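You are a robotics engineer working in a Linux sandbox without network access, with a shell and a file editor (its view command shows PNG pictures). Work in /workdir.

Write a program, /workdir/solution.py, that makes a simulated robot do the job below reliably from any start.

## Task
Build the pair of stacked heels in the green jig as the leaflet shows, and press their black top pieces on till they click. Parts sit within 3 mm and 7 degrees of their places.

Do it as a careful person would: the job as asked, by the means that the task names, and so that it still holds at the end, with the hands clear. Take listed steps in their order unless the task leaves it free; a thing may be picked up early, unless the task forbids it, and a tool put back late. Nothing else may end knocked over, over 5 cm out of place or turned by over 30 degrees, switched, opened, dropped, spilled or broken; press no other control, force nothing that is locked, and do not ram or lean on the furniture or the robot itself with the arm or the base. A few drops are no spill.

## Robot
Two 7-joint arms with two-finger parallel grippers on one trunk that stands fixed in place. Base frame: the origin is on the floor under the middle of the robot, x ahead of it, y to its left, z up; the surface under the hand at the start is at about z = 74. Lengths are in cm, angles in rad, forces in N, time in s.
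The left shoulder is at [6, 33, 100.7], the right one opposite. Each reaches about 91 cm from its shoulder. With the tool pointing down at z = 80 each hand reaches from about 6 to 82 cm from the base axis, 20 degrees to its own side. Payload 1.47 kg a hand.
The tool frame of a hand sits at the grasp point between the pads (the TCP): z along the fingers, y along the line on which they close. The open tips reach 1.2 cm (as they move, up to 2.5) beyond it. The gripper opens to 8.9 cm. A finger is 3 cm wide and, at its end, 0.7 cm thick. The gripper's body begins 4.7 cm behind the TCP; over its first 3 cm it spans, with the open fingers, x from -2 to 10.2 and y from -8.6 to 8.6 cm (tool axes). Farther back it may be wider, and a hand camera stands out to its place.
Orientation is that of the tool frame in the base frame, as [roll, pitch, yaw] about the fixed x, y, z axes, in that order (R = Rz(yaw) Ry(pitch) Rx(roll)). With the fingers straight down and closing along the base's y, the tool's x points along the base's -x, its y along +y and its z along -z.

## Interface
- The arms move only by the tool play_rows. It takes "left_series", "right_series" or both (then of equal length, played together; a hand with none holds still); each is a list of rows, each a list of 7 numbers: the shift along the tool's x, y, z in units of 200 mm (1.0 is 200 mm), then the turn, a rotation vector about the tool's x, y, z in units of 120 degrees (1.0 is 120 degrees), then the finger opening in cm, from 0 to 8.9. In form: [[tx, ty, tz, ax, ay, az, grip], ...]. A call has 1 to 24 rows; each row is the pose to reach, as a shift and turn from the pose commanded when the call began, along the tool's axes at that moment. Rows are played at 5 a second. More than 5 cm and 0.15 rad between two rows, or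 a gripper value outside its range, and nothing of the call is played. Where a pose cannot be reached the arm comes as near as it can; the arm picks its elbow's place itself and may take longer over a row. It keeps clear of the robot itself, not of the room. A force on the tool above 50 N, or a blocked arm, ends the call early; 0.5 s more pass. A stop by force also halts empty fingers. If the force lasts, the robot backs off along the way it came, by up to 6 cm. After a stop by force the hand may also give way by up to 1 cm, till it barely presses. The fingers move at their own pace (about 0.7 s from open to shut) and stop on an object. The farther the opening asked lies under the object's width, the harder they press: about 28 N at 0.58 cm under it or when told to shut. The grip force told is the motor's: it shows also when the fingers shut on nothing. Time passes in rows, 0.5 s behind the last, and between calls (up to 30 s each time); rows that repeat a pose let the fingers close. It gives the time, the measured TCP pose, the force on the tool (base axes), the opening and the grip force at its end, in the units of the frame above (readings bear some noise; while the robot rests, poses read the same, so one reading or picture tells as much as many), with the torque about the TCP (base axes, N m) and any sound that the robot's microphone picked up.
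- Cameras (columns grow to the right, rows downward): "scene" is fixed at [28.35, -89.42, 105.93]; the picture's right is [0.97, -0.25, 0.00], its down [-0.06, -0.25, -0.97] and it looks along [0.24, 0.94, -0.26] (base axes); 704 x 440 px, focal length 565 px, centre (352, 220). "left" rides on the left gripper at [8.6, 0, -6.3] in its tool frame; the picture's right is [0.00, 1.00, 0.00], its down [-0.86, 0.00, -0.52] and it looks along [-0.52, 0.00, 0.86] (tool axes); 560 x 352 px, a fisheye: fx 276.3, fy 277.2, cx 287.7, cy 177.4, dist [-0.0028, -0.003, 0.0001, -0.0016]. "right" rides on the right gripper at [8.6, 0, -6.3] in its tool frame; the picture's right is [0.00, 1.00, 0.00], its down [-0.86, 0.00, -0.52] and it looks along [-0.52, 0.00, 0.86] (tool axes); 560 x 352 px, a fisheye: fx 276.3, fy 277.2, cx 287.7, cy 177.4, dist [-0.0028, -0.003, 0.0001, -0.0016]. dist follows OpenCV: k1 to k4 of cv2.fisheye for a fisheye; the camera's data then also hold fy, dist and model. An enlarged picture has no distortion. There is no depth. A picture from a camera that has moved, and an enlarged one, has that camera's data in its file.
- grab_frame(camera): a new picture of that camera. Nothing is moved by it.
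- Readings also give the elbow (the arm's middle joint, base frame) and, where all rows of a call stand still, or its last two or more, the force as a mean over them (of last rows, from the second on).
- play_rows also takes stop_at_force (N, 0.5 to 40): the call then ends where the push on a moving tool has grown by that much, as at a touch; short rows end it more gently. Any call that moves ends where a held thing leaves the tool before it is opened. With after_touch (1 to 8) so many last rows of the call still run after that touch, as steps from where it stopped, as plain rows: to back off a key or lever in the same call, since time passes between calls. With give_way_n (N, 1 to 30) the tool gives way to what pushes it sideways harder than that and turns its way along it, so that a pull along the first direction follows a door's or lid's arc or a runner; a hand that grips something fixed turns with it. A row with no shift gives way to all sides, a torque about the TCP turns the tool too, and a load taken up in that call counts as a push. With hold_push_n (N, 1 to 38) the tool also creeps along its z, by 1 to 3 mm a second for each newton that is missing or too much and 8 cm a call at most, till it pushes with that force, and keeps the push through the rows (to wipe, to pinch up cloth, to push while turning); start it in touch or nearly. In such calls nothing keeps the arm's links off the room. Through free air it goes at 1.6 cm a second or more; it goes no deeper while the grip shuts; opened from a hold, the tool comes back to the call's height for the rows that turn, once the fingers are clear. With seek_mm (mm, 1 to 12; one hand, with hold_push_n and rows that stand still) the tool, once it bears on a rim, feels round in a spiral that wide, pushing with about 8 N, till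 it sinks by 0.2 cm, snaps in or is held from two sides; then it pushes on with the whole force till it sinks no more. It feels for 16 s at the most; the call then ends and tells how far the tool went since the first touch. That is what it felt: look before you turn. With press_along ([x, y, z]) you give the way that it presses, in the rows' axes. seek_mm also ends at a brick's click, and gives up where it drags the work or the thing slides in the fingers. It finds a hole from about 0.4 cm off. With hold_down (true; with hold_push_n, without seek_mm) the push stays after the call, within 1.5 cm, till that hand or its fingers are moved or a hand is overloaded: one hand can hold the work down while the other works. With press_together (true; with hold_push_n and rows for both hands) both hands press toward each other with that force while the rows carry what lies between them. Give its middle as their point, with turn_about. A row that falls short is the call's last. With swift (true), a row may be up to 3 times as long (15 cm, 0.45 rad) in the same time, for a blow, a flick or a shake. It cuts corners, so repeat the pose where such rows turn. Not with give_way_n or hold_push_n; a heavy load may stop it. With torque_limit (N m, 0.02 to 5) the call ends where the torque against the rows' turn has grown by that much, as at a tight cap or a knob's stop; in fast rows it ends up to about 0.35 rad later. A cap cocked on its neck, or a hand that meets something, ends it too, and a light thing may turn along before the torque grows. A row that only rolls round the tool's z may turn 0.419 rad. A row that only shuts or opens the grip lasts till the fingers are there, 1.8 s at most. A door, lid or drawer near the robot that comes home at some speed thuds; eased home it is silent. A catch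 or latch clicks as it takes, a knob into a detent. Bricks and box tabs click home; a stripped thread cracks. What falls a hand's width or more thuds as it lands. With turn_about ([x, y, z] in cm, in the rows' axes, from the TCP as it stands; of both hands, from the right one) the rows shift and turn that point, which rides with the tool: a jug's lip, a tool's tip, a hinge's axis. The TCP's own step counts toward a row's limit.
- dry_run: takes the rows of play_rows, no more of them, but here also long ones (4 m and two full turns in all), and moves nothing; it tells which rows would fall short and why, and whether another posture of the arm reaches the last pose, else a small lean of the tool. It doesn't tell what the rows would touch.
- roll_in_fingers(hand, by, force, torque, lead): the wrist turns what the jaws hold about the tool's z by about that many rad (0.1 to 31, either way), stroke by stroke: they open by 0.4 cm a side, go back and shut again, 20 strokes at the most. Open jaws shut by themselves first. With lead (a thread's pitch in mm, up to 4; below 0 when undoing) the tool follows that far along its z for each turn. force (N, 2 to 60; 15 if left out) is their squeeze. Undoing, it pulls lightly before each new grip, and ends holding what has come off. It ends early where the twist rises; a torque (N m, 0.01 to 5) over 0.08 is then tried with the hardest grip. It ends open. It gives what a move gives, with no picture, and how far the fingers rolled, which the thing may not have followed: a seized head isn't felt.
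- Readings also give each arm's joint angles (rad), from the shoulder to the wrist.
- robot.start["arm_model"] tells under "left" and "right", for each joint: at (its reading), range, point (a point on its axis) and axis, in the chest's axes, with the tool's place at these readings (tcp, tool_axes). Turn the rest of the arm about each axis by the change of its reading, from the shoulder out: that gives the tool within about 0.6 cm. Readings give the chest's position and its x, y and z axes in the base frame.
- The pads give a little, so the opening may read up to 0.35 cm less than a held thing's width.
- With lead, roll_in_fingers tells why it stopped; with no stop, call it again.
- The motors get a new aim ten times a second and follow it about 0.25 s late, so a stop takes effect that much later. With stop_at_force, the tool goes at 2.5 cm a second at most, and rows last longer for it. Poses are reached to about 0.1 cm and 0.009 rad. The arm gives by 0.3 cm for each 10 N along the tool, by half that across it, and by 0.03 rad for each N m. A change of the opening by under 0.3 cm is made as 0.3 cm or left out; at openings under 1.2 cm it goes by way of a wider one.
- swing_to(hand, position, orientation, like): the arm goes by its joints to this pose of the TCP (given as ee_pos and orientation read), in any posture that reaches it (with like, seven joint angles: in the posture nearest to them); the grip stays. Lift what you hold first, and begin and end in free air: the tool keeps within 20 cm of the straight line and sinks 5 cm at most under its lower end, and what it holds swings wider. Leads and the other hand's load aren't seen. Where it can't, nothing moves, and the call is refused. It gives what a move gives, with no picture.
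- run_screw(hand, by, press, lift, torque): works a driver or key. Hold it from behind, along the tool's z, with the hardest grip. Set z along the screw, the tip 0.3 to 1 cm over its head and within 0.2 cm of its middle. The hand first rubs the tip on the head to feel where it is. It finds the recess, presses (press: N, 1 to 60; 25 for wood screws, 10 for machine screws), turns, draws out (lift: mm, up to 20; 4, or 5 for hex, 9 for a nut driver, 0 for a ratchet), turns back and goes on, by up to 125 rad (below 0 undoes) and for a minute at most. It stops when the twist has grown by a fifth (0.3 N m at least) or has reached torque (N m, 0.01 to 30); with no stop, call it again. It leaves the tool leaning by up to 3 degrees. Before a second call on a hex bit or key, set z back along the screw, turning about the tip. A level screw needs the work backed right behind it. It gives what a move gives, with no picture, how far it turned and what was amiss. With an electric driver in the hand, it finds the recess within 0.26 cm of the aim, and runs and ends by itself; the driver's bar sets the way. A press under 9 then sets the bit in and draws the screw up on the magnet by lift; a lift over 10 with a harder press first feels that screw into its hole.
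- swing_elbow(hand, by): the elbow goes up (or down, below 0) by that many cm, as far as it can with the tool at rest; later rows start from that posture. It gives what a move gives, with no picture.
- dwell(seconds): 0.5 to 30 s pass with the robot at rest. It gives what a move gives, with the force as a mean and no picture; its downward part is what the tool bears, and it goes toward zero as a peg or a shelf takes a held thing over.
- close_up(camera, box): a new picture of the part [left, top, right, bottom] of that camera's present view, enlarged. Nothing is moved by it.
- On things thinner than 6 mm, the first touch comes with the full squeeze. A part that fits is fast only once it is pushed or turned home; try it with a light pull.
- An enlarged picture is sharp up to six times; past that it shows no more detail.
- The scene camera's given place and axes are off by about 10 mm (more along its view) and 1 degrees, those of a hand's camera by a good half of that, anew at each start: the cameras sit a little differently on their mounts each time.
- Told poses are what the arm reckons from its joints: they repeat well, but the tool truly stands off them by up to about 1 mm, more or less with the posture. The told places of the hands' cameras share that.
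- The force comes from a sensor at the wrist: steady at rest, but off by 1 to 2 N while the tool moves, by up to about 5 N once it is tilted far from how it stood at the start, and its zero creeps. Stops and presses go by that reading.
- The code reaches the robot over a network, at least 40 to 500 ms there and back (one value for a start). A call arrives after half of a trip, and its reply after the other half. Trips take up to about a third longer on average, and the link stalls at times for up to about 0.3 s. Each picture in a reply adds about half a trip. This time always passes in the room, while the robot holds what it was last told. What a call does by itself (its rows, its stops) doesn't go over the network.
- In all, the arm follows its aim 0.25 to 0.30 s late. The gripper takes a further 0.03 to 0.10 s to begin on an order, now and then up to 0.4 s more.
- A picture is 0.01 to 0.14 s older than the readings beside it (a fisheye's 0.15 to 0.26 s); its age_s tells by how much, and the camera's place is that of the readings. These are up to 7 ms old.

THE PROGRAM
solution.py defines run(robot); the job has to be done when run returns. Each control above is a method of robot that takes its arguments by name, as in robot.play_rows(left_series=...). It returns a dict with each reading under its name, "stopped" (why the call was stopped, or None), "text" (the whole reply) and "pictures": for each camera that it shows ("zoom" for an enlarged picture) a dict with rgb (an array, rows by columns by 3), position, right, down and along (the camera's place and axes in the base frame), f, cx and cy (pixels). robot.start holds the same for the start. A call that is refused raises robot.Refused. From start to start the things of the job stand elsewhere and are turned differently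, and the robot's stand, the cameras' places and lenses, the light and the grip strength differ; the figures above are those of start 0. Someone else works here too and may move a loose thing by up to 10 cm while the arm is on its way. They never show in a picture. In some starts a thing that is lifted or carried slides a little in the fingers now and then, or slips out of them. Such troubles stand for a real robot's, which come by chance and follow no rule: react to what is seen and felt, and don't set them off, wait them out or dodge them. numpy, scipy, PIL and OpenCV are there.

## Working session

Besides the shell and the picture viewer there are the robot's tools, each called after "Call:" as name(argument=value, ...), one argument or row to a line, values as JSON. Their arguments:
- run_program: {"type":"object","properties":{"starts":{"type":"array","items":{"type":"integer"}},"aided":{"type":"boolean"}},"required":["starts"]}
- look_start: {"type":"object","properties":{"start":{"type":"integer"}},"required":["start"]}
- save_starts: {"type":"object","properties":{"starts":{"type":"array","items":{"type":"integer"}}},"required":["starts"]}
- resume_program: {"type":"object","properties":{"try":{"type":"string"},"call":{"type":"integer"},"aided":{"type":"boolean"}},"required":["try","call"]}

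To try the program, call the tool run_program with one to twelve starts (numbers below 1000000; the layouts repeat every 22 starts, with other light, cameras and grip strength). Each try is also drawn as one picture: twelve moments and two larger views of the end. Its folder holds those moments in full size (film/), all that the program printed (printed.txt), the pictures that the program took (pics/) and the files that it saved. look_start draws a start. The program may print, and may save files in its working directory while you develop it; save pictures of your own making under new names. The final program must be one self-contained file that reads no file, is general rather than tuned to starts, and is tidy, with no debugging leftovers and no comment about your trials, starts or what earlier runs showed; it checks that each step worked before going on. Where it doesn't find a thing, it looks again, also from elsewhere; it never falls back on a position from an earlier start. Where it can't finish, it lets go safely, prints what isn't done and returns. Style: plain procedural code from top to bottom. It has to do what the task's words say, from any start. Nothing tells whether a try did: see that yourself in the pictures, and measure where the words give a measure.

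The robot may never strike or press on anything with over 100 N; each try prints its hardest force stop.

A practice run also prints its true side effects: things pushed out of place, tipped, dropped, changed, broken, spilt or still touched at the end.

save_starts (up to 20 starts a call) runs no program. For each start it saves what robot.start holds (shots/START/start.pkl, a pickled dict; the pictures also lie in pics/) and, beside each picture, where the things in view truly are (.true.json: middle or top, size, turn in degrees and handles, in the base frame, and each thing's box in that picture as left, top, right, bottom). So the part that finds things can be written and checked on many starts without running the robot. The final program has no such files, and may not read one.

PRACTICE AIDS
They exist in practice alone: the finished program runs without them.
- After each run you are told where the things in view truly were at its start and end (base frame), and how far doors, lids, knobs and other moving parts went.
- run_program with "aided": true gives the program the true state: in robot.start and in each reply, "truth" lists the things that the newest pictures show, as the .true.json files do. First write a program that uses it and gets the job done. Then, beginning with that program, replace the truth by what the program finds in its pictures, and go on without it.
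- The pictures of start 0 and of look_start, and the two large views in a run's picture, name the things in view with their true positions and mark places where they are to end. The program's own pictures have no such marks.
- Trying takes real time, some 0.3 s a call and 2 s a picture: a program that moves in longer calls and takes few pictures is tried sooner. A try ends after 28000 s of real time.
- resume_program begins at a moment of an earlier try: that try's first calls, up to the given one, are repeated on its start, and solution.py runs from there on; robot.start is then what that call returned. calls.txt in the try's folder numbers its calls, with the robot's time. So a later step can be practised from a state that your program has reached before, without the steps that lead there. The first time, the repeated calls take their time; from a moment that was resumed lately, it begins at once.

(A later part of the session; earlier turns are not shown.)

```bash
cd /workdir; cat dev/p1_base.py dev/p2_see.py
```

```text
"""Build a pair of stacked heels in the green jig, in the leaflet's order.

The hand cameras find the parts and are calibrated on the jig. Each part is taken, measured in
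the fingers together with the place it goes to, lowered under a force guard and checked.
Lengths are in cm and angles in rad; poses are 4 x 4 matrices in the robot's base frame.
"""
from itertools import islice, product

import cv2
import numpy as np
from scipy.ndimage import gaussian_filter1d, map_coordinates
from scipy.optimize import least_squares, linear_sum_assignment
from scipy.spatial.transform import Rotation

# ---------------------------------------------------------------- the kit and the robot
# A layer's frame lies on its top face, at the centre of its round back, with y toward that back.
# A dowel's frame lies on its top end, the holder's and the jig's at the middle of the top face.
RADIUS = {'seat': 2.9, 'brown': 2.75, 'tan': 2.6, 'red': 2.45, 'top': 2.3}
HEIGHT = {'seat': 1.5, 'brown': 1.0, 'tan': 1.0, 'red': 1.0, 'top': 1.0,
          'dowel': 4.6, 'holder': 2.0, 'jig': 1.5}
LAYERS = list(RADIUS)
STEPS = ['seat', 'dowel', 'brown', 'tan', 'red', 'top']      # the leaflet's order
COUNT = {kind: 4 if kind == 'dowel' else 2 for kind in STEPS}
NAME = {'seat': 'seat', 'dowel': 'dowel', 'brown': 'brown lift', 'tan': 'tan lift', 'red': 'red lift', 'top': 'top piece'}
BREAST = 2.8                       # from the centre of the round back to the flat face
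HOLES = ((-1.1, -0.4), (1.1, -0.4))
DOWEL_RADIUS, DOWEL_TIP, DOWEL_TAPER = 0.4, 0.275, 0.13
DOWEL_SUNK = 1.1                   # depth of the seat's holes
HOLDER_HALF, HOLDER_HOLES, HOLDER_SUNK = (5.0, 2.25), (-2.5, 2.5), 1.4
JIG_HALF, POCKETS, POCKET_DEPTH, POCKET_PLAY = (12.5, 5.4), (-6.0, 6.0), 0.5, 0.1
LEAFLET_LEAN, LEAFLET_HALF = np.radians(30), 23.0

# Colours as log ratios to the bench beside them: brightness, red over green, green over blue.
COLOUR = {'seat': (0.70, -0.14, -0.18), 'brown': (-0.57, 0.18, 0.0), 'tan': (0.12, 0.17, 0.29),
          'red': (-0.48, 0.63, -0.14), 'top': (-0.98, -0.14, -0.20), 'holder': (0.29, 0.07, 0.14),
          'jig': (-0.2, -0.85, -0.05), 'bench': (0.0, 0.0, 0.0), 'shade': (-0.4, -0.02, -0.03)}

HANDS = ('left', 'right')
SIDE = {'left': 1, 'right': -1}
CAMERA_AT, CAMERA_TILT = np.array([8.6, 0, -6.3]), np.radians(31.1)
WRIST_BACK, WRIST_ASIDE, ARM_REACH = 24.7, 7.6, 64.4
MAX_TWIST = np.radians(165)
OPEN = 8.9
BENCH = 74.0
CARRY = 7.5                        # height above the bench that clears the holders and the heels
UP = np.array([0.0, 0.0, 1.0])

world = {}                         # the robot, its last reading and all that was found so far


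class Trouble(Exception):
    """A step did not work out."""


# ---------------------------------------------------------------- geometry
def pose(shift=(0, 0, 0), turn=(0, 0, 0)):
    T = np.eye(4)
    T[:3, :3], T[:3, 3] = Rotation.from_rotvec(np.array(turn, float)).as_matrix(), shift
    return T


def flat(x, y, z, yaw):
    return pose((x, y, z), (0, 0, yaw))


def inverse(T):
    return np.linalg.inv(T)


def apply(T, points):
    return np.asarray(points, float) @ T[:3, :3].T + T[:3, 3]


def raised(T, by):
    return pose((0, 0, by)) @ T


def turn_of(T):
    return Rotation.from_matrix(T[:3, :3]).as_rotvec()


def yaw_of(T):
    return np.arctan2(T[1, 0], T[0, 0])


def tilt_of(T):
    return np.arccos(np.clip(T[2, 2], -1, 1))


def wrap(angle):
    return (angle + np.pi) % (2 * np.pi) - np.pi


def heading(angle):
    return np.array([np.cos(angle), np.sin(angle), 0.0])


def apart(A, B):
    return np.linalg.norm(A[:2, 3] - B[:2, 3])


def tool_pose(point, azimuth, lean=0.0, at=(0, 0, 0)):
    """The tool with its camera toward azimuth, its fingers leaning that way, and `at` on point."""
    return (pose(point, (0, 0, azimuth)) @ pose(turn=(np.pi, 0, 0)) @ pose(turn=(0, lean, 0))
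            @ pose(-np.array(at, float)))


def azimuth_of(T):
    return np.arctan2(T[0, 1], -T[1, 1])


def d_outline(radius, play=0.0):
    """Points and outward normals round a layer, or round a pocket with that play."""
    half = 0.925 * radius
    t = np.linspace(0.12, 0.9, 7)
    a = np.linspace(0.06, np.pi - 0.06, 22)
    side = np.c_[half + (radius - half) * t, BREAST * (t - 1)]
    out = np.tile(np.array([BREAST, half - radius]) / np.hypot(BREAST, half - radius), (7, 1))
    arc = np.c_[np.cos(a), np.sin(a)]
    front = np.c_[np.linspace(-0.9, 0.9, 14) * half, np.full(14, -BREAST)]
    normals = np.vstack([out, arc, out * [-1, 1], np.tile([0, -1], (14, 1))])
    return np.vstack([side, radius * arc, side * [-1, 1], front]) + play * normals, normals


def box_outline(half, corner, spacing):
    points, normals = [], []
    for axis, sign in product((0, 1), (-1, 1)):
        span = half[1 - axis] - corner
        for along in np.linspace(-span, span, int(2 * span / spacing) + 1):
            points.append(np.roll([sign * half[axis], along], axis))
            normals.append(np.roll([sign, 0], axis))
    return np.array(points, float), np.array(normals, float)


def ring(centre, radius, count=12):
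    a = (np.arange(count) + 0.5) * 2 * np.pi / count
    normals = np.c_[np.cos(a), np.sin(a)]
    return centre + radius * normals, normals


def footprint(kind):
    if kind in RADIUS:
        return d_outline(RADIUS[kind])
    if kind == 'dowel':
        return ring((0, 0), DOWEL_RADIUS)
    return box_outline(JIG_HALF if kind == 'jig' else HOLDER_HALF, 0.6, 0.7 if kind == 'jig' else 0.4)


FOOTPRINT = {kind: footprint(kind) for kind in HEIGHT}


def outline_of(kind, T):
    rim = FOOTPRINT[kind][0]
    return apply(T, np.c_[rim, np.zeros(len(rim))])


def beside(kind, T, points):
    """About how far points lie outside a thing's outline; below zero they are within it."""
    rim, normals = FOOTPRINT[kind]
    return (apply(inverse(T), points)[:, :2] @ normals.T - (rim * normals).sum(1)).max(1)


def outside(kind, T, points):
    """About how far points lie outside a thing and the room just under it."""
    height = apply(inverse(T), points)[:, 2]
    return np.max([beside(kind, T, points), height, -height - HEIGHT[kind] - 1.5], axis=0)


def middle_of(kind, T):
    return T[..., :3, 3] - T[..., :3, 2] * HEIGHT[kind] / 2


def lying(middle, yaw, slope=0.0):
    """A fallen dowel: its top end points toward yaw and up by slope, and its x axis points up."""
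    return flat(*middle, yaw) @ pose(turn=(0, np.pi / 2 - slope, 0)) @ flat(0, 0, HEIGHT['dowel'] / 2, np.pi)


def has_fallen(kind, T):
    return kind == 'dowel' and tilt_of(T) > 0.4


def on_edge(kind, T):
    return kind in LAYERS and tilt_of(T) > 0.6


def corners(kind, T, margin=0.0):
    """The corners of the box round a thing."""
    rim = FOOTPRINT[kind][0]
    low, high = np.r_[rim.min(0), -HEIGHT[kind]] - margin, np.r_[rim.max(0), 0] + margin
    return apply(T, list(product(*zip(low, high))))


def tip_length(gap):
    """How far the fingertips reach past the tool's point at an opening."""
    return np.interp(gap, (0, 1.5, 3, 4.5, 5.5, 6.5, 7.5, 8.9), (2.45, 2.51, 2.48, 2.33, 2.18, 1.94, 1.7, 1.2))


# ---------------------------------------------------------------- pictures
def make_view(picture, hand):
    told = np.eye(4)
    told[:3] = np.column_stack([picture[key] for key in ('right', 'down', 'along', 'position')])
    return dict(picture, hand=hand, told=told, image=picture['rgb'].astype(np.float32), tool=tool_now(hand),
                blocks=finger_blocks(tool_now(hand), gap_now(hand)))


def eye_of(view):
    return view['told'] @ world['mount'][view['hand']]


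def finger_blocks(tool, gap):
    """Boxes that hide what lies behind them: frame, low corner, high corner."""
    tip, blocks = tip_length(gap), []
    for half, thick, top, bottom in ((1.6, 0.9, 4.2, -0.1), (1.6, 1.5, 4.2, 0.7), (1.6, 4.5, 12, 3.4)):
        for side in (-1, 1):
            near, far = side * (gap / 2 - 0.05), side * (gap / 2 + thick)
            blocks.append((tool, (-half, min(near, far), tip - top), (half, max(near, far), tip - bottom)))
    return blocks


def block_of(kind, T, margin=0.15):
    box = corners(kind, np.eye(4), margin)
    return T, box[0], box[-1]


def project(view, points, eye=None):
    c = apply(inverse(eye_of(view) if eye is None else eye), points)
    if view.get('model') == 'fisheye':
        r = np.hypot(c[..., 0], c[..., 1]) + 1e-9
        angle = np.minimum(np.arctan2(r, c[..., 2]), 1.5)
        scale = angle * np.polyval([*view['dist'][::-1], 1], angle ** 2) / r
    else:
        scale = 1 / np.maximum(c[..., 2], 1e-3)
    return c[..., :2] * scale[..., None] * (view['f'], view.get('fy', view['f'])) + (view['cx'], view['cy'])


def in_sight(view, points, blocks=()):
    """Which points lie inside the picture and behind no block."""
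    uv, eye = project(view, points), eye_of(view)[:3, 3]
    seen = (uv > 4).all(-1) & (uv < np.array(view['rgb'].shape[1::-1]) - 4).all(-1)
    if view.get('model') == 'fisheye':
        seen &= np.hypot(uv[..., 0] - view['cx'], uv[..., 1] - view['cy']) < 0.95 * view['f']
    for T, low, high in [*view['blocks'], *blocks]:
        start = apply(inverse(T), eye)
        ray = apply(inverse(T), points) - start + 1e-9
        a, b = (low - start) / ray, (high - start) / ray
        seen &= np.maximum(np.minimum(a, b).max(-1), 0) > np.minimum(np.maximum(a, b).min(-1), 1)
    return seen


def wide_view(hand):
    view = world['lens'][hand] = make_view(ask('grab_frame', camera=hand)['pictures'][hand], hand)
    return view


def view_from(hand, tool):
    """The geometry of a wide picture that the hand would take at a pose."""
    lens = world['lens'][hand]
    return dict(lens, told=tool @ inverse(lens['tool']) @ lens['told'], blocks=[])


def close_view(hand, points, margin=14):
    """An enlarged picture that holds the points."""
    lens = view_from(hand, tool_now(hand))
    uv, size = project(lens, points), lens['rgb'].shape[1::-1]
    box = np.r_[np.clip(uv.min(0) - margin, 0, np.subtract(size, 30)), np.clip(uv.max(0) + margin, 30, size)]
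    return make_view(ask('close_up', camera=hand, box=[int(v) for v in box])['pictures']['zoom'], hand)


# ---------------------------------------------------------------- fitting shapes to edges
def rim_edges(points, normals, depth):
    """The top edge of a wall and, where the wall has depth, its foot. Rows: point, tangent, facing."""
    zero = np.zeros((len(points), 1))
    tangents = np.hstack([-normals[:, 1:], normals[:, :1], zero])
    top = np.hstack([points, zero, tangents, 0 * tangents])
    foot = np.hstack([points, zero - depth, tangents, normals, zero])
    return np.vstack([top, foot]) if depth else top


def dowel_edges(eye, whole):
    """The outline of a dowel as seen from eye, in its own frame; or that of its top end alone."""
    length, distance, toward = HEIGHT['dowel'], np.hypot(eye[0], eye[1]) + 1e-9, np.arctan2(eye[1], eye[0])
    rows = []
    for side in (-1, 1):
        at = DOWEL_RADIUS * heading(toward + side * np.arccos(min(DOWEL_RADIUS / distance, 1)))
        for depth in np.arange(0.25, length - 0.2 if whole else 1.6, 0.27):
            rows.append([[at[0], at[1], -depth, 0, 0, 1, 0, 0, 0]])
    for end, out in ((0, 1), (-length, -1))[:1 + whole]:
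        beyond = out * (eye[2] - end)
        steep = abs(beyond) * (DOWEL_RADIUS - DOWEL_TIP) > distance * DOWEL_TAPER
        radius, z = (DOWEL_RADIUS, end - out * DOWEL_TAPER) if steep else (DOWEL_TIP, end)
        if beyond > 0:
            rows.append(rim_edges(*ring((0, 0), DOWEL_TIP, 16), 0) + np.eye(9)[2] * end)
        if steep or beyond <= 0:
            for a in toward + np.pi * (beyond > 0) + np.linspace(-1, 1, 9):
                rows.append([[*(radius * heading(a) + z * UP), *heading(a + np.pi / 2), 0, 0, 0]])
    return np.vstack(rows)


def shape_edges(kind, eye):
    if kind in ('dowel', 'tip'):
        return dowel_edges(eye, kind == 'dowel')
    if kind == 'holder':
        return rim_edges(*FOOTPRINT[kind], HEIGHT[kind])
    if kind == 'holes':
        return np.vstack([rim_edges(*ring(hole, 0.41), 0) for hole in HOLES])
    if kind in ('jig', 'pocket'):
        points, normals = d_outline(RADIUS['seat'], POCKET_PLAY)
        if kind == 'pocket':
            return rim_edges(points, -normals, POCKET_DEPTH)
        pockets = [rim_edges(points + (x, 0), -normals, POCKET_DEPTH) for x in POCKETS]
        return np.vstack([rim_edges(*FOOTPRINT[kind], 0), *pockets])
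    lift = kind not in ('seat', 'top')
    rows = [rim_edges(*d_outline(RADIUS[kind], -0.015 * lift), HEIGHT[kind] - 0.03 * lift)]
    if kind != 'top':
        rows += [rim_edges(*ring(hole, 0.435 if lift else 0.41), 0) for hole in HOLES]
    return np.vstack(rows)


def edge_scores(view, kind, guesses, blur):
    """How well the shape's edges lie on edges of the picture, for each guess at its pose."""
    guesses, eye = np.array(guesses), eye_of(view)[:3, 3]
    rows = shape_edges(kind, apply(inverse(guesses[len(guesses) // 2]), eye))
    points, tangents, walls = (np.einsum('gij,nj->gni', guesses[:, :3, :3], rows[:, k:k + 3]) for k in (0, 3, 6))
    points = points + guesses[:, None, :3, 3]
    uv = project(view, points)
    along = project(view, points + 0.02 * tangents) - uv
    along /= np.linalg.norm(along, axis=-1, keepdims=True) + 1e-9
    sigma = blur * view['f'] / np.linalg.norm(points.mean((0, 1)) - eye)
    soft = cv2.GaussianBlur(view['image'], (0, 0), max(1.0, sigma / 3))
    dx, dy = (cv2.Sobel(soft, cv2.CV_32F, *order) / 8 for order in ((1, 0), (0, 1)))
    xx, xy, yy = (dx * dx).sum(2), (dx * dy).sum(2), (dy * dy).sum(2)
    level = xx + yy + (4.0 / max(1.0, sigma / 3)) ** 2
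    cos2, sin2 = (map_coordinates(cv2.GaussianBlur(field / level, (0, 0), sigma), uv.T[::-1] - 0.5, order=1).T
                  for field in (xx - yy, 2 * xy))
    match = cos2 * (along[..., 1] ** 2 - along[..., 0] ** 2) - sin2 * 2 * along[..., 0] * along[..., 1]
    shown = ((walls * (eye - points)).sum(-1) >= 0) & in_sight(view, points)
    return (match * shown).sum(1) / (shown.sum(1) + 20)


def edges_near(view, kind, T, span, blocks):
    """For each visible edge point of the shape, the picture's three best edges across it."""
    eye = apply(inverse(T), eye_of(view)[:3, 3])
    rows = shape_edges(kind, eye)
    rows = rows[((eye - rows[:, :3]) * rows[:, 6:]).sum(1) >= 0]
    shown = in_sight(view, apply(T, rows[:, :3]), blocks)
    rows = rows[shown]
    if len(rows) < 12:
        return None
    uv = project(view, apply(T, rows[:, :3]))
    along = project(view, apply(T, rows[:, :3] + 0.02 * rows[:, 3:6])) - uv
    along /= np.linalg.norm(along, axis=1, keepdims=True) + 1e-9
    across = along[:, ::-1] * (1, -1)
    scale = view['f'] / np.linalg.norm(eye)
    steps = np.arange(-span * scale - 4, span * scale + 4.1, 0.5)
    grid = (uv[:, None, None] + steps[:, None, None] * across[:, None, None]
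            + np.array([-1.5, 0, 1.5])[:, None] * along[:, None, None] - 0.5)
    profile = np.stack([map_coordinates(view['image'][..., k], [grid[..., 1], grid[..., 0]], order=1,
< truncated lines 358-360 >
...:, 3:-5], slope[:, 4:-4], slope[:, 5:-3]
    peaks = np.where((here > before) & (here >= after), here, 0)
    best = np.argsort(-peaks, axis=1)[:, :3]
    offsets = steps[4:-4] + 0.25 * (before - after) / np.minimum(before - 2 * here + after, -1e-6)
    strength = np.take_along_axis(peaks, best, 1)
    return dict(points=rows[:, :3], across=across, scale=scale, share=shown.mean(),
                found=(uv * across).sum(1)[:, None] + np.take_along_axis(offsets, best, 1),
                trust=strength ** 2 / (strength ** 2 + 9 + (0.25 * strength[:, :1]) ** 2))


def edge_misses(view, edges, T, width, eye=None):
    """Distances in cm from the shape's points to their likeliest edges, and weights for them."""
    at = (project(view, apply(T, edges['points']), eye) * edges['across']).sum(1)
    misses = (edges['found'] - at[:, None]) / edges['scale']
    weights = edges['trust'] * np.exp(-0.5 * (misses / width) ** 2)
    best = weights.argmax(1)[:, None]
    return np.take_along_axis(misses, best, 1)[:, 0], np.take_along_axis(weights, best, 1)[:, 0]


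def fit(views, kind, guess, spread, span=0.3, blocks=()):
    """Refine a pose on the pictures' edges. spread: how far it may lie from the guess, in its own axes.

    Gives the pose and the share of the visible outline that the pictures bear out."""
    state, stiffness = np.zeros(6), np.diag(1 / np.square(spread))
    for reach in (span, span / 2, span / 3):
        sets = [(view, edges_near(view, kind, guess @ pose(state[:3], state[3:]), reach, blocks)) for view in views]
        sets = [(view, edges) for view, edges in sets if edges]
        if not sets:
            return guess, 0.0
        finest = max(0.035, *(0.8 / edges['scale'] for _, edges in sets))
        for width in np.geomspace(max(reach / 2, finest), max(reach / 4, finest), 4):
            trials = [guess @ pose(s[:3], s[3:]) for s in state + np.vstack([np.zeros(6), 1e-4 * np.eye(6)])]
            matrix, push = stiffness, -stiffness @ state
            for view, edges in sets:
                at = np.array([(project(view, apply(T, edges['points'])) * edges['across']).sum(1) for T in trials])
                slopes = (at[1:] - at[0]) / 1e-4 / edges['scale']
                misses, weights = edge_misses(view, edges, trials[0], width)
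                pull = slopes * weights / finest ** 2
                matrix, push = matrix + pull @ slopes.T, push + pull @ misses
            state = state + np.linalg.solve(matrix, push)
    T = guess @ pose(state[:3], state[3:])
    return T, np.mean([edge_misses(view, edges, T, finest)[1].mean() * min(1, edges['share'] / 0.35)
                       for view, edges in sets])


def likeliest(views, kind, guesses, step, keep):
    scores = sum(edge_scores(view, kind, guesses, step / 2) for view in views)
    return [guesses[k] for k in np.argsort(-scores)[:keep]]


def search(views, kind, guesses, spread, step, keep=3):
    """The best fit from the likeliest few of many guesses that lie about step apart."""
    fits = [fit(views, kind, guess, spread, step) for guess in likeliest(views, kind, guesses, step, keep)]
    return max(fits, key=lambda found: found[1])


# ---------------------------------------------------------------- finding things on the bench
CELL = 0.2
LYING = (1, 1, 0.1, 0.01, 0.01, 0.3)        # spread of a thing that lies flat at a known height
TILTS = ((0, 0.1, 1200), (0.1, 0.5, 2500), (0.5, 1.0, 4000), (1.0, np.pi / 2, 6000))    # ranges, and guesses for each


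def log_colour(rgb):
    r, g, b = np.moveaxis(np.log(rgb + 3), -1, 0)
    return np.stack([(r + g + b) / 3, r - g, g - b], -1)


def colour_map(view):
    """The bench seen from above: its points, their colours relative to the bare bench, what is in sight."""
    if 'map' not in view:
        eye = eye_of(view)[:3, 3]
        extent = min(45, 1.8 * (eye[2] - BENCH))
        ticks = np.arange(-extent, extent, CELL)
        x, y = np.meshgrid(eye[0] + ticks, eye[1] + ticks, indexing='ij')
        points = np.stack([x, y, np.full_like(x, BENCH + 0.8)], -1)
        uv = (project(view, points) - 0.5).astype(np.float32)
        colour = log_colour(cv2.remap(cv2.GaussianBlur(view['image'], (0, 0), 1), uv, None, cv2.INTER_LINEAR))
        seen = in_sight(view, points) & (np.hypot(x - eye[0], y - eye[1]) < extent)
        wooden = seen & (colour[..., 1] > 0.05) & (colour[..., 2] > 0.15)
        bench = np.median(colour[wooden if wooden.sum() > 0.2 * seen.sum() else seen], axis=0)
        for slack in (1.5, 1.0):
            bare = seen & (np.abs(colour - bench) < slack * np.array([0.2, 0.06, 0.07])).all(-1)
            sums = cv2.blur(cv2.blur(np.dstack([colour, np.ones_like(x)]) * bare[..., None], (71, 71)), (71, 71))
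            bench = (sums[..., :3] + 0.01 * bench) / (sums[..., 3:] + 0.01)
        view['map'] = points, colour - bench, seen
    return view['map']


def colour_names(relative):
    """Index into COLOUR of the nearest known colour."""
    return np.argmin([(((relative - tone) / (0.14, 0.06, 0.06)) ** 2).sum(-1) for tone in COLOUR.values()], axis=0)


def regions(points, mask, thinnest, least, most):
    """The connected parts of a mask whose area in cm2 lies between least and most, as their points."""
    mask = cv2.morphologyEx(mask.astype(np.uint8), cv2.MORPH_OPEN, np.ones((thinnest, thinnest), np.uint8))
    count, labels, stats, _ = cv2.connectedComponentsWithStats(mask)
    return [points[labels == k] for k in range(1, count) if least < stats[k, 4] * CELL ** 2 < most]


def patches(view, kind, least, most):
    points, relative, seen = colour_map(view)
    if 'names' not in view:
        view['names'] = colour_names(relative)
    return regions(points, seen & (view['names'] == list(COLOUR).index(kind)), 3, least, most)


def long_axis(points):
    """Middle, direction, length and width of the box round some points."""
    centre, size, angle = cv2.minAreaRect(points[:, :2].astype(np.float32))
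    return np.array(centre), np.radians(angle + 90 * (size[1] > size[0])), max(size), min(size)


def scatter(poses, reach, step):
    """The poses, each shifted sideways over a grid."""
    ticks = np.arange(-reach, reach + 1e-6, step)
    return [T + np.outer((dx, dy, 0, 0), (0, 0, 0, 1)) for T in poses for dx in ticks for dy in ticks]


def find_jig(view):
    found = []
    for patch in patches(view, 'jig', 120, 320):
        centre, yaw, length, width = long_axis(patch)
        if 21 < length < 29 and 8.5 < width < 14:
            guesses = scatter([flat(*centre, BENCH + HEIGHT['jig'], yaw + turn) for turn in (0, np.pi)], 0.9, 0.3)
            found.append(search([view], 'jig', guesses, (1, 1, 1, 0.02, 0.02, 0.1), 0.6, keep=6))
    return max(found, key=lambda one: one[1], default=(None, 0.0))


def find_leaflet(views):
    """The middle of the leaflet's foot, with y pointing into its stand; None if it is not in sight."""
    rims = []
    for view in views:
        for patch in patches(view, 'seat', 60, 1e5):
            if apart(pose(patch.mean(0)), world['jig']) < 50 and patch[:, 0].min() > world['jig'][0, 3]:
                rims.append(patch)
    if not rims:
        return None
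    points, best = np.vstack(rims)[::5], None
    for angle in np.radians(np.arange(-50, 51, 1)):
        depth = points @ heading(angle)
        near = np.percentile(depth, 0.3)
        foot = points[depth < near + 1.0] @ heading(angle + np.pi / 2)
        cover = len(np.unique(np.round(foot)))
        if best is None or (cover, len(foot)) > best[0]:
            middle = np.percentile(foot, (1, 99)).mean()
            best = (cover, len(foot)), near * heading(angle) + middle * heading(angle + np.pi / 2), angle
    return flat(best[1][0], best[1][1], BENCH, best[2] - np.pi / 2)


def before_leaflet(points):
    """About how far points lie outside the leaflet and its stand."""
    if world['leaflet'] is None:
        return np.full(len(points), 99.0)
    x, y, z = apply(inverse(world['leaflet']), points).T
    return np.maximum(np.abs(x) - LEAFLET_HALF, z * np.sin(LEAFLET_LEAN) - y * np.cos(LEAFLET_LEAN))


def dowels_in(view, holder):
    """The dowels that stand in a holder. An empty hole shows dark; one out of sight counts as it was last known."""
    spots = [holder @ pose((x, 0, HEIGHT['dowel'] - HOLDER_SUNK)) for x in HOLDER_HOLES]
    known = [thing for thing in world['things'] if thing['kind'] == 'holder' and apart(thing['T'], holder) < 1]
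    dowels, grey = [], view['image'].mean(2)
    for x, spot, other in zip(HOLDER_HOLES, spots, spots[::-1]):
        circles = [apply(holder, np.c_[ring((x, 0), radius)[0], np.zeros(12)]) for radius in (0.2, 1.2)]
        hole, wood = (np.median(map_coordinates(grey, project(view, circle).T[::-1] - 0.5, order=1, mode='nearest'))
                      for circle in circles)
        if in_sight(view, circles[0], [block_of('dowel', other, 0.05)]).mean() > 0.7:
            filled = hole > 0.45 * wood
        else:
            filled = all(any(apart(spot, old) < 1.5 for old in thing['dowels']) for thing in known)
        if filled:
            dowels.append(spot)
    return dowels


def upturned(view, kind, T):
    """Whether a layer lies wrong side up: a seat has its holes on top, a top piece underneath."""
    if kind not in ('seat', 'top'):
        return False
    holes = fit([view], 'holes', T, (0.04, 0.04, 0.02, 0.005, 0.005, 0.01), 0.15)[1] > 0.55
    return holes == (kind == 'top')


def thing_at(view, kind, T, support):
    """An entry for the list of loose things; nearer and clearer sightings are worth more."""
    return dict(kind=kind, T=T, support=support, worth=support / np.linalg.norm(T[:3, 3] - eye_of(view)[:3, 3]),
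                dowels=dowels_in(view, T) if kind == 'holder' else [])


def find_things(view):
    """The layers and dowel holders that lie flat on the bench in a wide picture."""
    found, eye = [], eye_of(view)[:3, 3]
    for kind in (*LAYERS, 'holder'):
        for patch in patches(view, kind, *((22, 80) if kind == 'holder' else (9, 45))):
            centre, yaw, _, _ = long_axis(patch)
            middle = np.array([[*centre, BENCH + 0.2]])
            if before_leaflet(middle)[0] < 0.5 or beside('jig', world['jig'], middle)[0] < 0:
                continue
            if kind == 'holder':
                centre = centre + (eye[:2] - centre) * 0.8 / (eye[2] - BENCH)
            yaws = yaw + np.array([-0.1, 0, 0.1]) if kind == 'holder' else np.arange(30) * np.pi / 15
            guesses = scatter([flat(*centre, BENCH + HEIGHT[kind], yaw) for yaw in yaws], 0.8, 0.4)
            T, support = search([view], kind, guesses, LYING, 0.5)
            if support > 0.4:
                found.append(thing_at(view, kind, T, support))
    return found


def stray_spots(view, kind, known):
    """The middles of patches of a kind's colour that none of the known things accounts for, the likeliest first."""
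    points, relative, seen = colour_map(view)
    if kind == 'dowel':
        alike, size = ('dowel', 'holder', 'seat', 'tan'), 3.0
        mask = (relative[..., 0] > 0.18) & (np.abs(relative[..., 1]) < 0.25) & (relative[..., 2] > -0.1)
    else:
        alike, size = (kind,), 25.0
        mask = colour_names(relative) == list(COLOUR).index(kind)
    mask &= seen & (np.linalg.norm(points[..., :2] - eye_of(view)[:2, 3], axis=-1) < 25)
    blocks = [block_of(other, T, 0.3) for other, T in known if other in alike]
    mask[mask] = in_sight(view, points[mask], blocks) & (before_leaflet(points[mask]) > 0.8)
    found = regions(points, mask, 2 if kind == 'dowel' else 3, size / 7, size * 3.5)
    found.sort(key=lambda patch: abs(np.log(len(patch) * CELL ** 2 / size)))
    return [np.r_[long_axis(patch)[0], patch[0, 2]] for patch in found]


def along_sight(view, point, level):
    """Where the line of sight to a point passes a height."""
    eye = eye_of(view)[:3, 3]
    return eye + (point - eye) * (level - eye[2]) / (point[2] - eye[2])


def poses_from(turns, shifts):
    poses = np.tile(np.eye(4), (len(shifts), 1, 1))
    poses[:, :3, :3], poses[:, :3, 3] = turns.as_matrix(), shifts
    return poses


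def stray_layers(above, views, kind, spot):
    """Fits of a layer that shows at a spot from above and may lie at any height and tilt; the level ones come first."""
    draw, plain = np.random.default_rng(0).uniform, [dict(view, blocks=[]) for view in views]
    for (least, most, count), height in product(TILTS, np.arange(0.5, 7)):
        turns = Rotation.from_euler('zxz', draw((0, least, 0), (2 * np.pi, most, 2 * np.pi), (count, 3)))
        middles = along_sight(above, spot, BENCH + height) + draw(-1, 1, (count, 3)) * (1.3, 1.3, 0.5)
        guesses = likeliest(plain, kind, poses_from(turns, middles) @ pose(HEIGHT[kind] / 2 * UP), 0.9, 30)
        shakes = poses_from(Rotation.from_rotvec(draw(-0.15, 0.15, (40, 3))), draw(-0.4, 0.4, (40, 3)))
        guesses = likeliest(plain, kind, [T @ shake for T in guesses for shake in shakes], 0.5, 2)
        yield from (fit(views, kind, T, (0.6, 0.6, 0.6, 0.2, 0.2, 0.2), 0.5) for T in guesses)


def resting_dowels(spot, known, step=0.3):
    """The ways that a dowel may rest near a spot, on the bench or on the known things: upright, and lying by direction."""
    count, margin = 26, 8
    cells = np.moveaxis(np.mgrid[:2 * count + 1, :2 * count + 1], 0, -1)
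    points = np.dstack([spot[:2] + step * (cells - count), np.full(cells.shape[:2], BENCH)]).reshape(-1, 3)
    ground = np.max([points[:, 2]] + [T[2, 3] * (beside(kind, T, points) < 0) for kind, T in known if kind != 'dowel'], axis=0)
    ground, cells = ground.reshape(cells.shape[:2]), cells[margin:-margin, margin:-margin].reshape(-1, 2)
    along, slopes = np.linspace(-2.1, 2.1, 15), np.linspace(-0.75, 0.75, 11)

    def spread_out(shapes, heights):
        shapes[:, :3, 3] += np.c_[spot[:2] + step * (cells - count), heights]
        return shapes

    families = [spread_out(np.tile(np.eye(4), (len(cells), 1, 1)), ground[tuple(cells.T)] + HEIGHT['dowel'])]
    for yaw in np.arange(20) * np.pi / 20:
        under = ground[tuple(np.round(cells + along[:, None, None] * heading(yaw)[:2] / step).astype(int).T)]
        heights = (under[:, None] - np.tan(slopes)[:, None] * along).max(2) + DOWEL_RADIUS / np.cos(slopes)
        shapes = np.array([lying((0, 0, 0), yaw, slope) for slope in slopes])
        families.append(spread_out(shapes[heights.argmin(1)], heights.min(1)))
    return families


def stray_dowels(views, spot, known):
    """Fits of a dowel near a spot, other than the known ones."""
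    for guesses in resting_dowels(spot, known):
        for T in (T for kind, T in known if kind == 'dowel'):
            guesses = guesses[np.linalg.norm(middle_of('dowel', guesses)[:, :2] - middle_of('dowel', T)[:2], axis=1) > 0.7]
        spread = (0.3, 0.4, 0.4, 0.15, 0.1, 0.01) if has_fallen('dowel', guesses[0]) else (0.4, 0.4, 0.1, 0.02, 0.02, 0.01)
        yield search(views, 'dowel', guesses, spread, 0.35, keep=2)
```

```bash
cd /workdir; cat dev/p3_move.py dev/p4_survey.py
```

```text
# ---------------------------------------------------------------- moving
def ask(control, **arguments):
    """Call one of the robot's controls and keep what it reports."""
    try:
        reply = getattr(world['robot'], control)(**arguments)
    except world['robot'].Refused as refusal:
        raise Trouble('%s was refused: %s' % (control, refusal))
    if 'left_ee_pos' in reply:
        world['reading'] = reply
    if any(line.startswith('heard:') and ('snap' in line or 'click' in line) for line in reply['text'].splitlines()):
        world['click'] = True
    return reply


def tool_now(hand):
    T = np.eye(4)
    T[:3, :3] = Rotation.from_euler('xyz', world['reading'][hand + '_orientation']).as_matrix()
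    T[:3, 3] = world['reading'][hand + '_ee_pos']
    return T


def gap_now(hand):
    return world['reading'][hand + '_finger_gap']


def load_of(hand):
    return world['load'] if world['load'] and world['load']['hand'] == hand else None


def stretch(hand, tool):
    """How far the wrist has to be from the shoulder for a tool pose, and how far it has to twist."""
    x, y, z = tool[:3, :3].T @ (apply(tool, (0, 0, -WRIST_BACK)) - world['shoulder'][hand])
    return np.hypot(np.hypot(x, y) - WRIST_ASIDE, z), np.arctan2(y, x)


def reachable(hand, *tools):
    return all(20 < length <= ARM_REACH and abs(twist) <= MAX_TWIST
               for length, twist in (stretch(hand, tool) for tool in tools))


def bearing(hand, point):
    x, y = point[:2] - world['shoulder'][hand][:2]
    return np.arctan2(y, x)


def finger_points(gap):
    """Points on the outside of the fingers, in the tool's frame."""
    outline = ((1.5, 0, 0), (1.5, 0.7, 0), (1.0, 1.3, 0.9), (1.5, 0, 1.3), (1.5, 0.7, 1.3), (1.5, 0, 2.6),
               (1.5, 0.7, 2.6), (1.0, 1.3, 2.6), (1.5, 1.8, 4.2), (0.8, 3.0, 5.8), (0.8, 4.3, 7.5))
    x, y, z = np.array(outline).T
    return np.vstack([np.c_[a * x, b * (gap / 2 + y), tip_length(gap) - z]
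                      for a in (-1, -0.5, 0, 0.5, 1) for b in (-1, 1)])


PALM = np.array([point for box in (((-2, 0, 2), np.linspace(-5, 5, 9), (-4.7,)), ((7, 8.6, 10.2), (-2, 0, 2), (-4.7, -7.5)),
                                   ((-6.3, -4), (-2, 0, 2), (-8, -12)), ((-4.5, 4.5), (-4, 0, 4), (-15, -20, -25)))
                 for point in product(*box)])


def room_for(hand, tool, gap, obstacles):
    """The least distance from the hand at a pose to the obstacles and the leaflet. The fingers may graze what is under them."""
    twist = stretch(hand, tool)[1]
    wrist = apply(tool, (-WRIST_ASIDE * np.cos(twist), -WRIST_ASIDE * np.sin(twist), -WRIST_BACK))
    bulk = np.vstack([apply(tool, PALM), wrist + [(x, y, -6) for x in (-4, 0, 4) for y in (-4, 0, 4)]])
    points = np.vstack([apply(raised(tool, 0.3), finger_points(gap)), bulk])
    if points[:, 2].min() < BENCH + 0.15:
        return 0.0
    room = min(before_leaflet(points).min() - 1, bulk[:, 2].min() - BENCH - 0.5)
    return min([room] + [outside(kind, T, points).min() for kind, T in obstacles if apart(T, tool) < 35])


def play(hand, tools, **options):
    """Pass through tool poses, one a row. Gives the last reply.

    Rows count from the commanded pose, which no reading tells: it is tracked in world['aim']."""
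    for first in range(0, len(tools), 24):
        batch = tools[first:first + 24]
        rows = [[float(v) for v in (*step[:3, 3] / 20, *turn_of(step) / np.radians(120), world['grip'][hand])]
                for step in inverse(world['aim'][hand]) @ np.array(batch)]
        reply = ask('play_rows', **{hand + '_series': rows}, **options)
        off = inverse(batch[-1]) @ tool_now(hand)
        share = 1 if reply['stopped'] else max(0.25, 1 - 0.07 / (np.linalg.norm(off[:3, 3]) + 1e-9))
        world['aim'][hand] = batch[-1] @ pose(share * off[:3, 3], share * turn_of(off))
        load = load_of(hand)
        if load and (gap_now(hand) < load['width'] - 0.55 or 'left the tool' in str(reply['stopped'])):
            let_go(load)
            raise Trouble('a %s slipped out of the fingers' % NAME[load['kind']])
        if reply['stopped']:
            break
    return reply


def leg(start, goal, pace, turn=None):
    """Evenly spaced poses after start up to goal, turning about the vertical by turn."""
    turn = wrap(azimuth_of(goal) - azimuth_of(start)) if turn is None else turn
    rest = turn_of(inverse(start) @ pose(turn=-turn * UP) @ goal)
    shift = goal[:3, 3] - start[:3, 3]
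    count = int(max(1, np.ceil(np.linalg.norm(shift) / pace), np.ceil(np.hypot(turn, np.linalg.norm(rest)) / 0.12)))
    tools = []
    for t in np.arange(1, count + 1) / count:
        tools.append(pose(turn=t * turn * UP) @ start @ pose(turn=t * rest))
        tools[-1][:3, 3] = start[:3, 3] + t * shift
    return tools


def through(hand, stages, **options):
    """Go along straight lines; stages: the pose that each ends at, and the length of its rows."""
    tools = [world['aim'][hand]]
    for goal, pace in stages:
        tools += leg(tools[-1], goal, pace)
    return play(hand, tools[1:] + tools[-1:], **options)


def short_of(hand, tool):
    """How far the fingertips are from where a tool pose would have them."""
    return np.linalg.norm(apply(tool_now(hand), (0, 0, 2)) - apply(tool, (0, 0, 2)))


def set_grip(hand, opening):
    world['grip'][hand] = float(np.clip(opening, 0, OPEN))
    play(hand, [world['aim'][hand]] * 3)


def rise(hand):
    aim = world['aim'][hand]
    through(hand, [(raised(aim, 1.5), 0.5), (drawn_in(hand, lifted(hand, raised(aim, 5))), 1.5)])


def let_go(move):
    """Open the fingers and rise from the thing."""
    hand = move['hand']
    world['load'], world['last spot'] = None, tool_now(hand)[:3, 3]
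    set_grip(hand, move['width'] + move['spare'])
    rise(hand)


def body_of(hand):
    """Points on the outside of the hand and its load, in the tool's frame."""
    load = load_of(hand)
    if load:
        return np.vstack([finger_points(load['width']), PALM, corners(load['kind'], inverse(load['grasp']))])
    return np.vstack([finger_points(world['grip'][hand]), PALM])


def drawn_in(hand, tool):
    """The pose, pulled toward the shoulder till it is in reach and clear of the leaflet."""
    body = body_of(hand)
    for _ in range(200):
        if stretch(hand, tool)[0] <= ARM_REACH + 0.1 and before_leaflet(apply(tool, body)).min() > 0.5:
            break
        tool = pose(-0.3 * heading(bearing(hand, tool[:3, 3]))) @ tool
    return tool


def lifted(hand, tool):
    """The pose, raised till the hand and its load are over the tops of all things."""
    return raised(tool, max(0, BENCH + CARRY - apply(tool, body_of(hand))[:, 2].min()))


def cross_to(hand, goal):
    """Go up, over the tops of all things and down to a pose. Tells whether the hand got there."""
    start = world['aim'][hand]
    last_joint = SIDE[hand] * world['reading'][hand + '_joint angles'][6]
    twist = last_joint + wrap(stretch(hand, start)[1] - last_joint)
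    about = stretch(hand, goal)[1] - twist + bearing(hand, goal[:3, 3]) - bearing(hand, start[:3, 3])
    turn = about + wrap(azimuth_of(goal) - azimuth_of(start) - about)
    over_start, over_goal = lifted(hand, start), lifted(hand, goal)
    way = leg(start, over_start, 1.0)
    way += [drawn_in(hand, lifted(hand, tool)) for tool in leg(over_start, over_goal, 3.0, turn)]
    through(hand, [(tool, 4.0) for tool in way] + [(goal, 1.5)])
    return short_of(hand, goal) < 0.8


def wrist_flipped(hand):
    return world['reading'][hand + '_joint angles'][5] < 0


def cramped(hand):
    """Whether the two upright shoulder joints have wound up against each other, or the wrist has flipped."""
    joints = world['reading'][hand + '_joint angles']
    return abs(joints[0] - joints[2]) > 1.6 or wrist_flipped(hand)


def park(hand):
    """Go to the hand's own side of the bench and unwind the arm there."""
    spot = (58, 50 * SIDE[hand], BENCH + (16 if load_of(hand) else 24))
    cross_to(hand, drawn_in(hand, tool_pose(spot, 0.3 * SIDE[hand])))
    if cramped(hand):
        reading = world['reading']
        try:
            ask('swing_to', hand=hand, position=list(reading[hand + '_ee_pos']),
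                orientation=list(reading[hand + '_orientation']), like=[-0.3, 0.3, 0.0, 1.8, 0.0, 1.3, 0.0])
        except Trouble:
            return
        world['aim'][hand] = tool_now(hand)


def travel(hand, goal):
    if not cross_to(hand, goal) or wrist_flipped(hand):
        park(hand)
        if not cross_to(hand, goal):
            raise Trouble('the %s hand did not get where it was sent' % hand)


def take_turn(hand):
    """Clear the other hand out of the way and make this one ready."""
    if world['busy'] not in (None, hand):
        park(world['busy'])
    world['busy'] = hand
    if cramped(hand):
        park(hand)


def aimed_at(point, azimuth, lean, distance):
    """The tool pose whose camera has a point in the middle of its picture."""
    return tool_pose(point, azimuth, lean, CAMERA_AT + distance * np.array([-np.sin(CAMERA_TILT), 0, np.cos(CAMERA_TILT)]))


def look_at(hand, point, turn, lean, distance):
    """Point the camera at something, turned by turn from the way that the arm reaches out."""
    point = np.array(point, float)
    cross_to(hand, drawn_in(hand, lifted(hand, aimed_at(point, bearing(hand, point) + turn, lean, distance))))


def vantage(hand, tool, points, backs):
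    """A pose above tool and back from it by one of some lengths, from which the camera sees most of the points."""
    load, best = load_of(hand), None
    for back in backs:
        trial = drawn_in(hand, lifted(hand, pose(-back * heading(azimuth_of(tool))) @ tool))
        blocks = finger_blocks(trial, load['width'] if load else world['grip'][hand])
        blocks += [block_of(load['kind'], trial @ inverse(load['grasp']))] if load else []
        share = in_sight(view_from(hand, trial), points, blocks).mean()
        if best is None or share > best[0] + 0.15:
            best = share, trial
    return best[1]


# ---------------------------------------------------------------- survey and calibration
def survey_spots(hand, shift=0.0):
    """Points from above which the camera covers this hand's half of the bench."""
    return [np.array([x + shift, SIDE[hand] * (y - shift), BENCH]) for x, y in ((45, 40), (45, 12), (70, 12), (70, 40))]


def view_down(hand, point, distance):
    """A wide picture from straight above a point, with the fingers out of the way."""
    world['grip'][hand] = OPEN
    travel(hand, drawn_in(hand, aimed_at(point, 0.5 * bearing(hand, point), CAMERA_TILT, distance)))
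    return wide_view(hand)


def adjust_mount(hand, sightings, jig):
    """Fit the camera's true place on the hand, and the jig's pose, to all views of the jig."""
    def unpack(state):
        return pose(state[:3], state[3:6]), flat(*state[6:10])

    mount = world['mount'][hand]
    state = np.r_[mount[:3, 3], turn_of(mount), jig[:3, 3], yaw_of(jig), np.zeros(3 * len(sightings))]
    sets = []
    for view, T in sightings:
        seen = eye_of(view) @ T
        edges = edges_near(view, 'jig', seen, 0.12, ())
        misses, weights = edge_misses(view, edges, seen, 0.05)
        at = (project(view, apply(seen, edges['points'])) * edges['across']).sum(1)
        sets.append((view, edges, at + misses * edges['scale'], np.sqrt(weights)))

    def errors(state):
        mount, jig = unpack(state)
        parts = [state[:3] / 1.5, state[3:6] / 0.03, [(state[8] - BENCH - HEIGHT['jig']) / 0.02], state[10:] / 0.02]
        for (view, edges, found, weights), slack in zip(sets, state[10:].reshape(-1, 3)):
            at = (project(view, apply(jig, edges['points']) + slack, view['told'] @ mount) * edges['across']).sum(1)
            parts.append((at - found) * weights / 1.5)
        return np.concatenate(parts)

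    return unpack(least_squares(errors, state, x_scale='jac').x)


def calibrate(hand, views):
    """Look at the jig from several sides to learn how the camera really sits on the hand. Gives the jig's pose."""
    sightings, jig = [], world['jig']
    for view in views:
        T, support = find_jig(view)
        if support > 0.5:
            sightings.append((view, inverse(eye_of(view)) @ T))
    if sightings:
        world['mount'][hand], jig = adjust_mount(hand, sightings, jig)
    take_turn(hand)
    near = min((apply(jig, (x, 0, 0)) for x in (-3, 3)), key=lambda p: np.linalg.norm(p - world['shoulder'][hand]))
    for turn, lean, distance in ((140, 0, 24), (70, 0, 18), (0, 30, 15), (0, 10, 24), (-70, 0, 18), (-140, 0, 18)):
        look_at(hand, near, np.radians(turn), np.radians(lean), distance)
        view = close_view(hand, apply(jig, [(x, y, 0) for x in (-9, 9) for y in (-6, 6)]))
        T, support = search([view], 'jig', scatter([jig], 2.4, 0.3), (1, 1, 1, 0.02, 0.02, 0.05), 0.8)
        if support > 0.5:
            sightings.append((view, inverse(eye_of(view)) @ T))
            world['mount'][hand], jig = adjust_mount(hand, sightings, jig)
    if len(sightings) < 4:
        raise Trouble('the %s camera could not be calibrated on the jig' % hand)
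    return jig


def remember(view, found):
    """Bring the list of loose things up to date with what was found in a wide picture."""
    for thing in found:
        if thing['support'] < 0.48 or in_sight(view, outline_of(thing['kind'], thing['T'])).mean() < 0.9:
            continue
        same = [old for old in world['things'] if old['kind'] != 'dowel' and apart(old['T'], thing['T']) < 3
                and (old['kind'] == thing['kind'] or abs(old['T'][2, 3] - thing['T'][2, 3]) < 0.7)]
        if all(old['worth'] < thing['worth'] if old['kind'] == thing['kind'] else old['support'] < thing['support']
               for old in same):
            world['things'] = [old for old in world['things'] if not any(old is one for one in same)] + [thing]


def survey():
    """Find the jig, calibrate both cameras on it, and list the leaflet and the parts."""
    views = {hand: [] for hand in HANDS}
    for shift in (0, 6):
        for hand in HANDS:
            take_turn(hand)
            views[hand] += [view_down(hand, spot, 38) for spot in survey_spots(hand, shift)]
        jig, support = max((find_jig(view) for hand in HANDS for view in views[hand]), key=lambda one: one[1])
        if support > 0.5:
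            break
    else:
        raise Trouble('the jig was not found')
    world['jig'] = flat(*jig[:2, 3], BENCH + HEIGHT['jig'], yaw_of(jig))
    both = views['left'] + views['right']
    world['leaflet'] = find_leaflet(both)
    world['jigs'] = {hand: calibrate(hand, views[hand]) for hand in HANDS[::-1]}
    world['jig'] = world['jigs']['left']
    for view in both:
        del view['map'], view['names']
    world['leaflet'] = find_leaflet(both)
    for view in both:
        remember(view, find_things(view))
```

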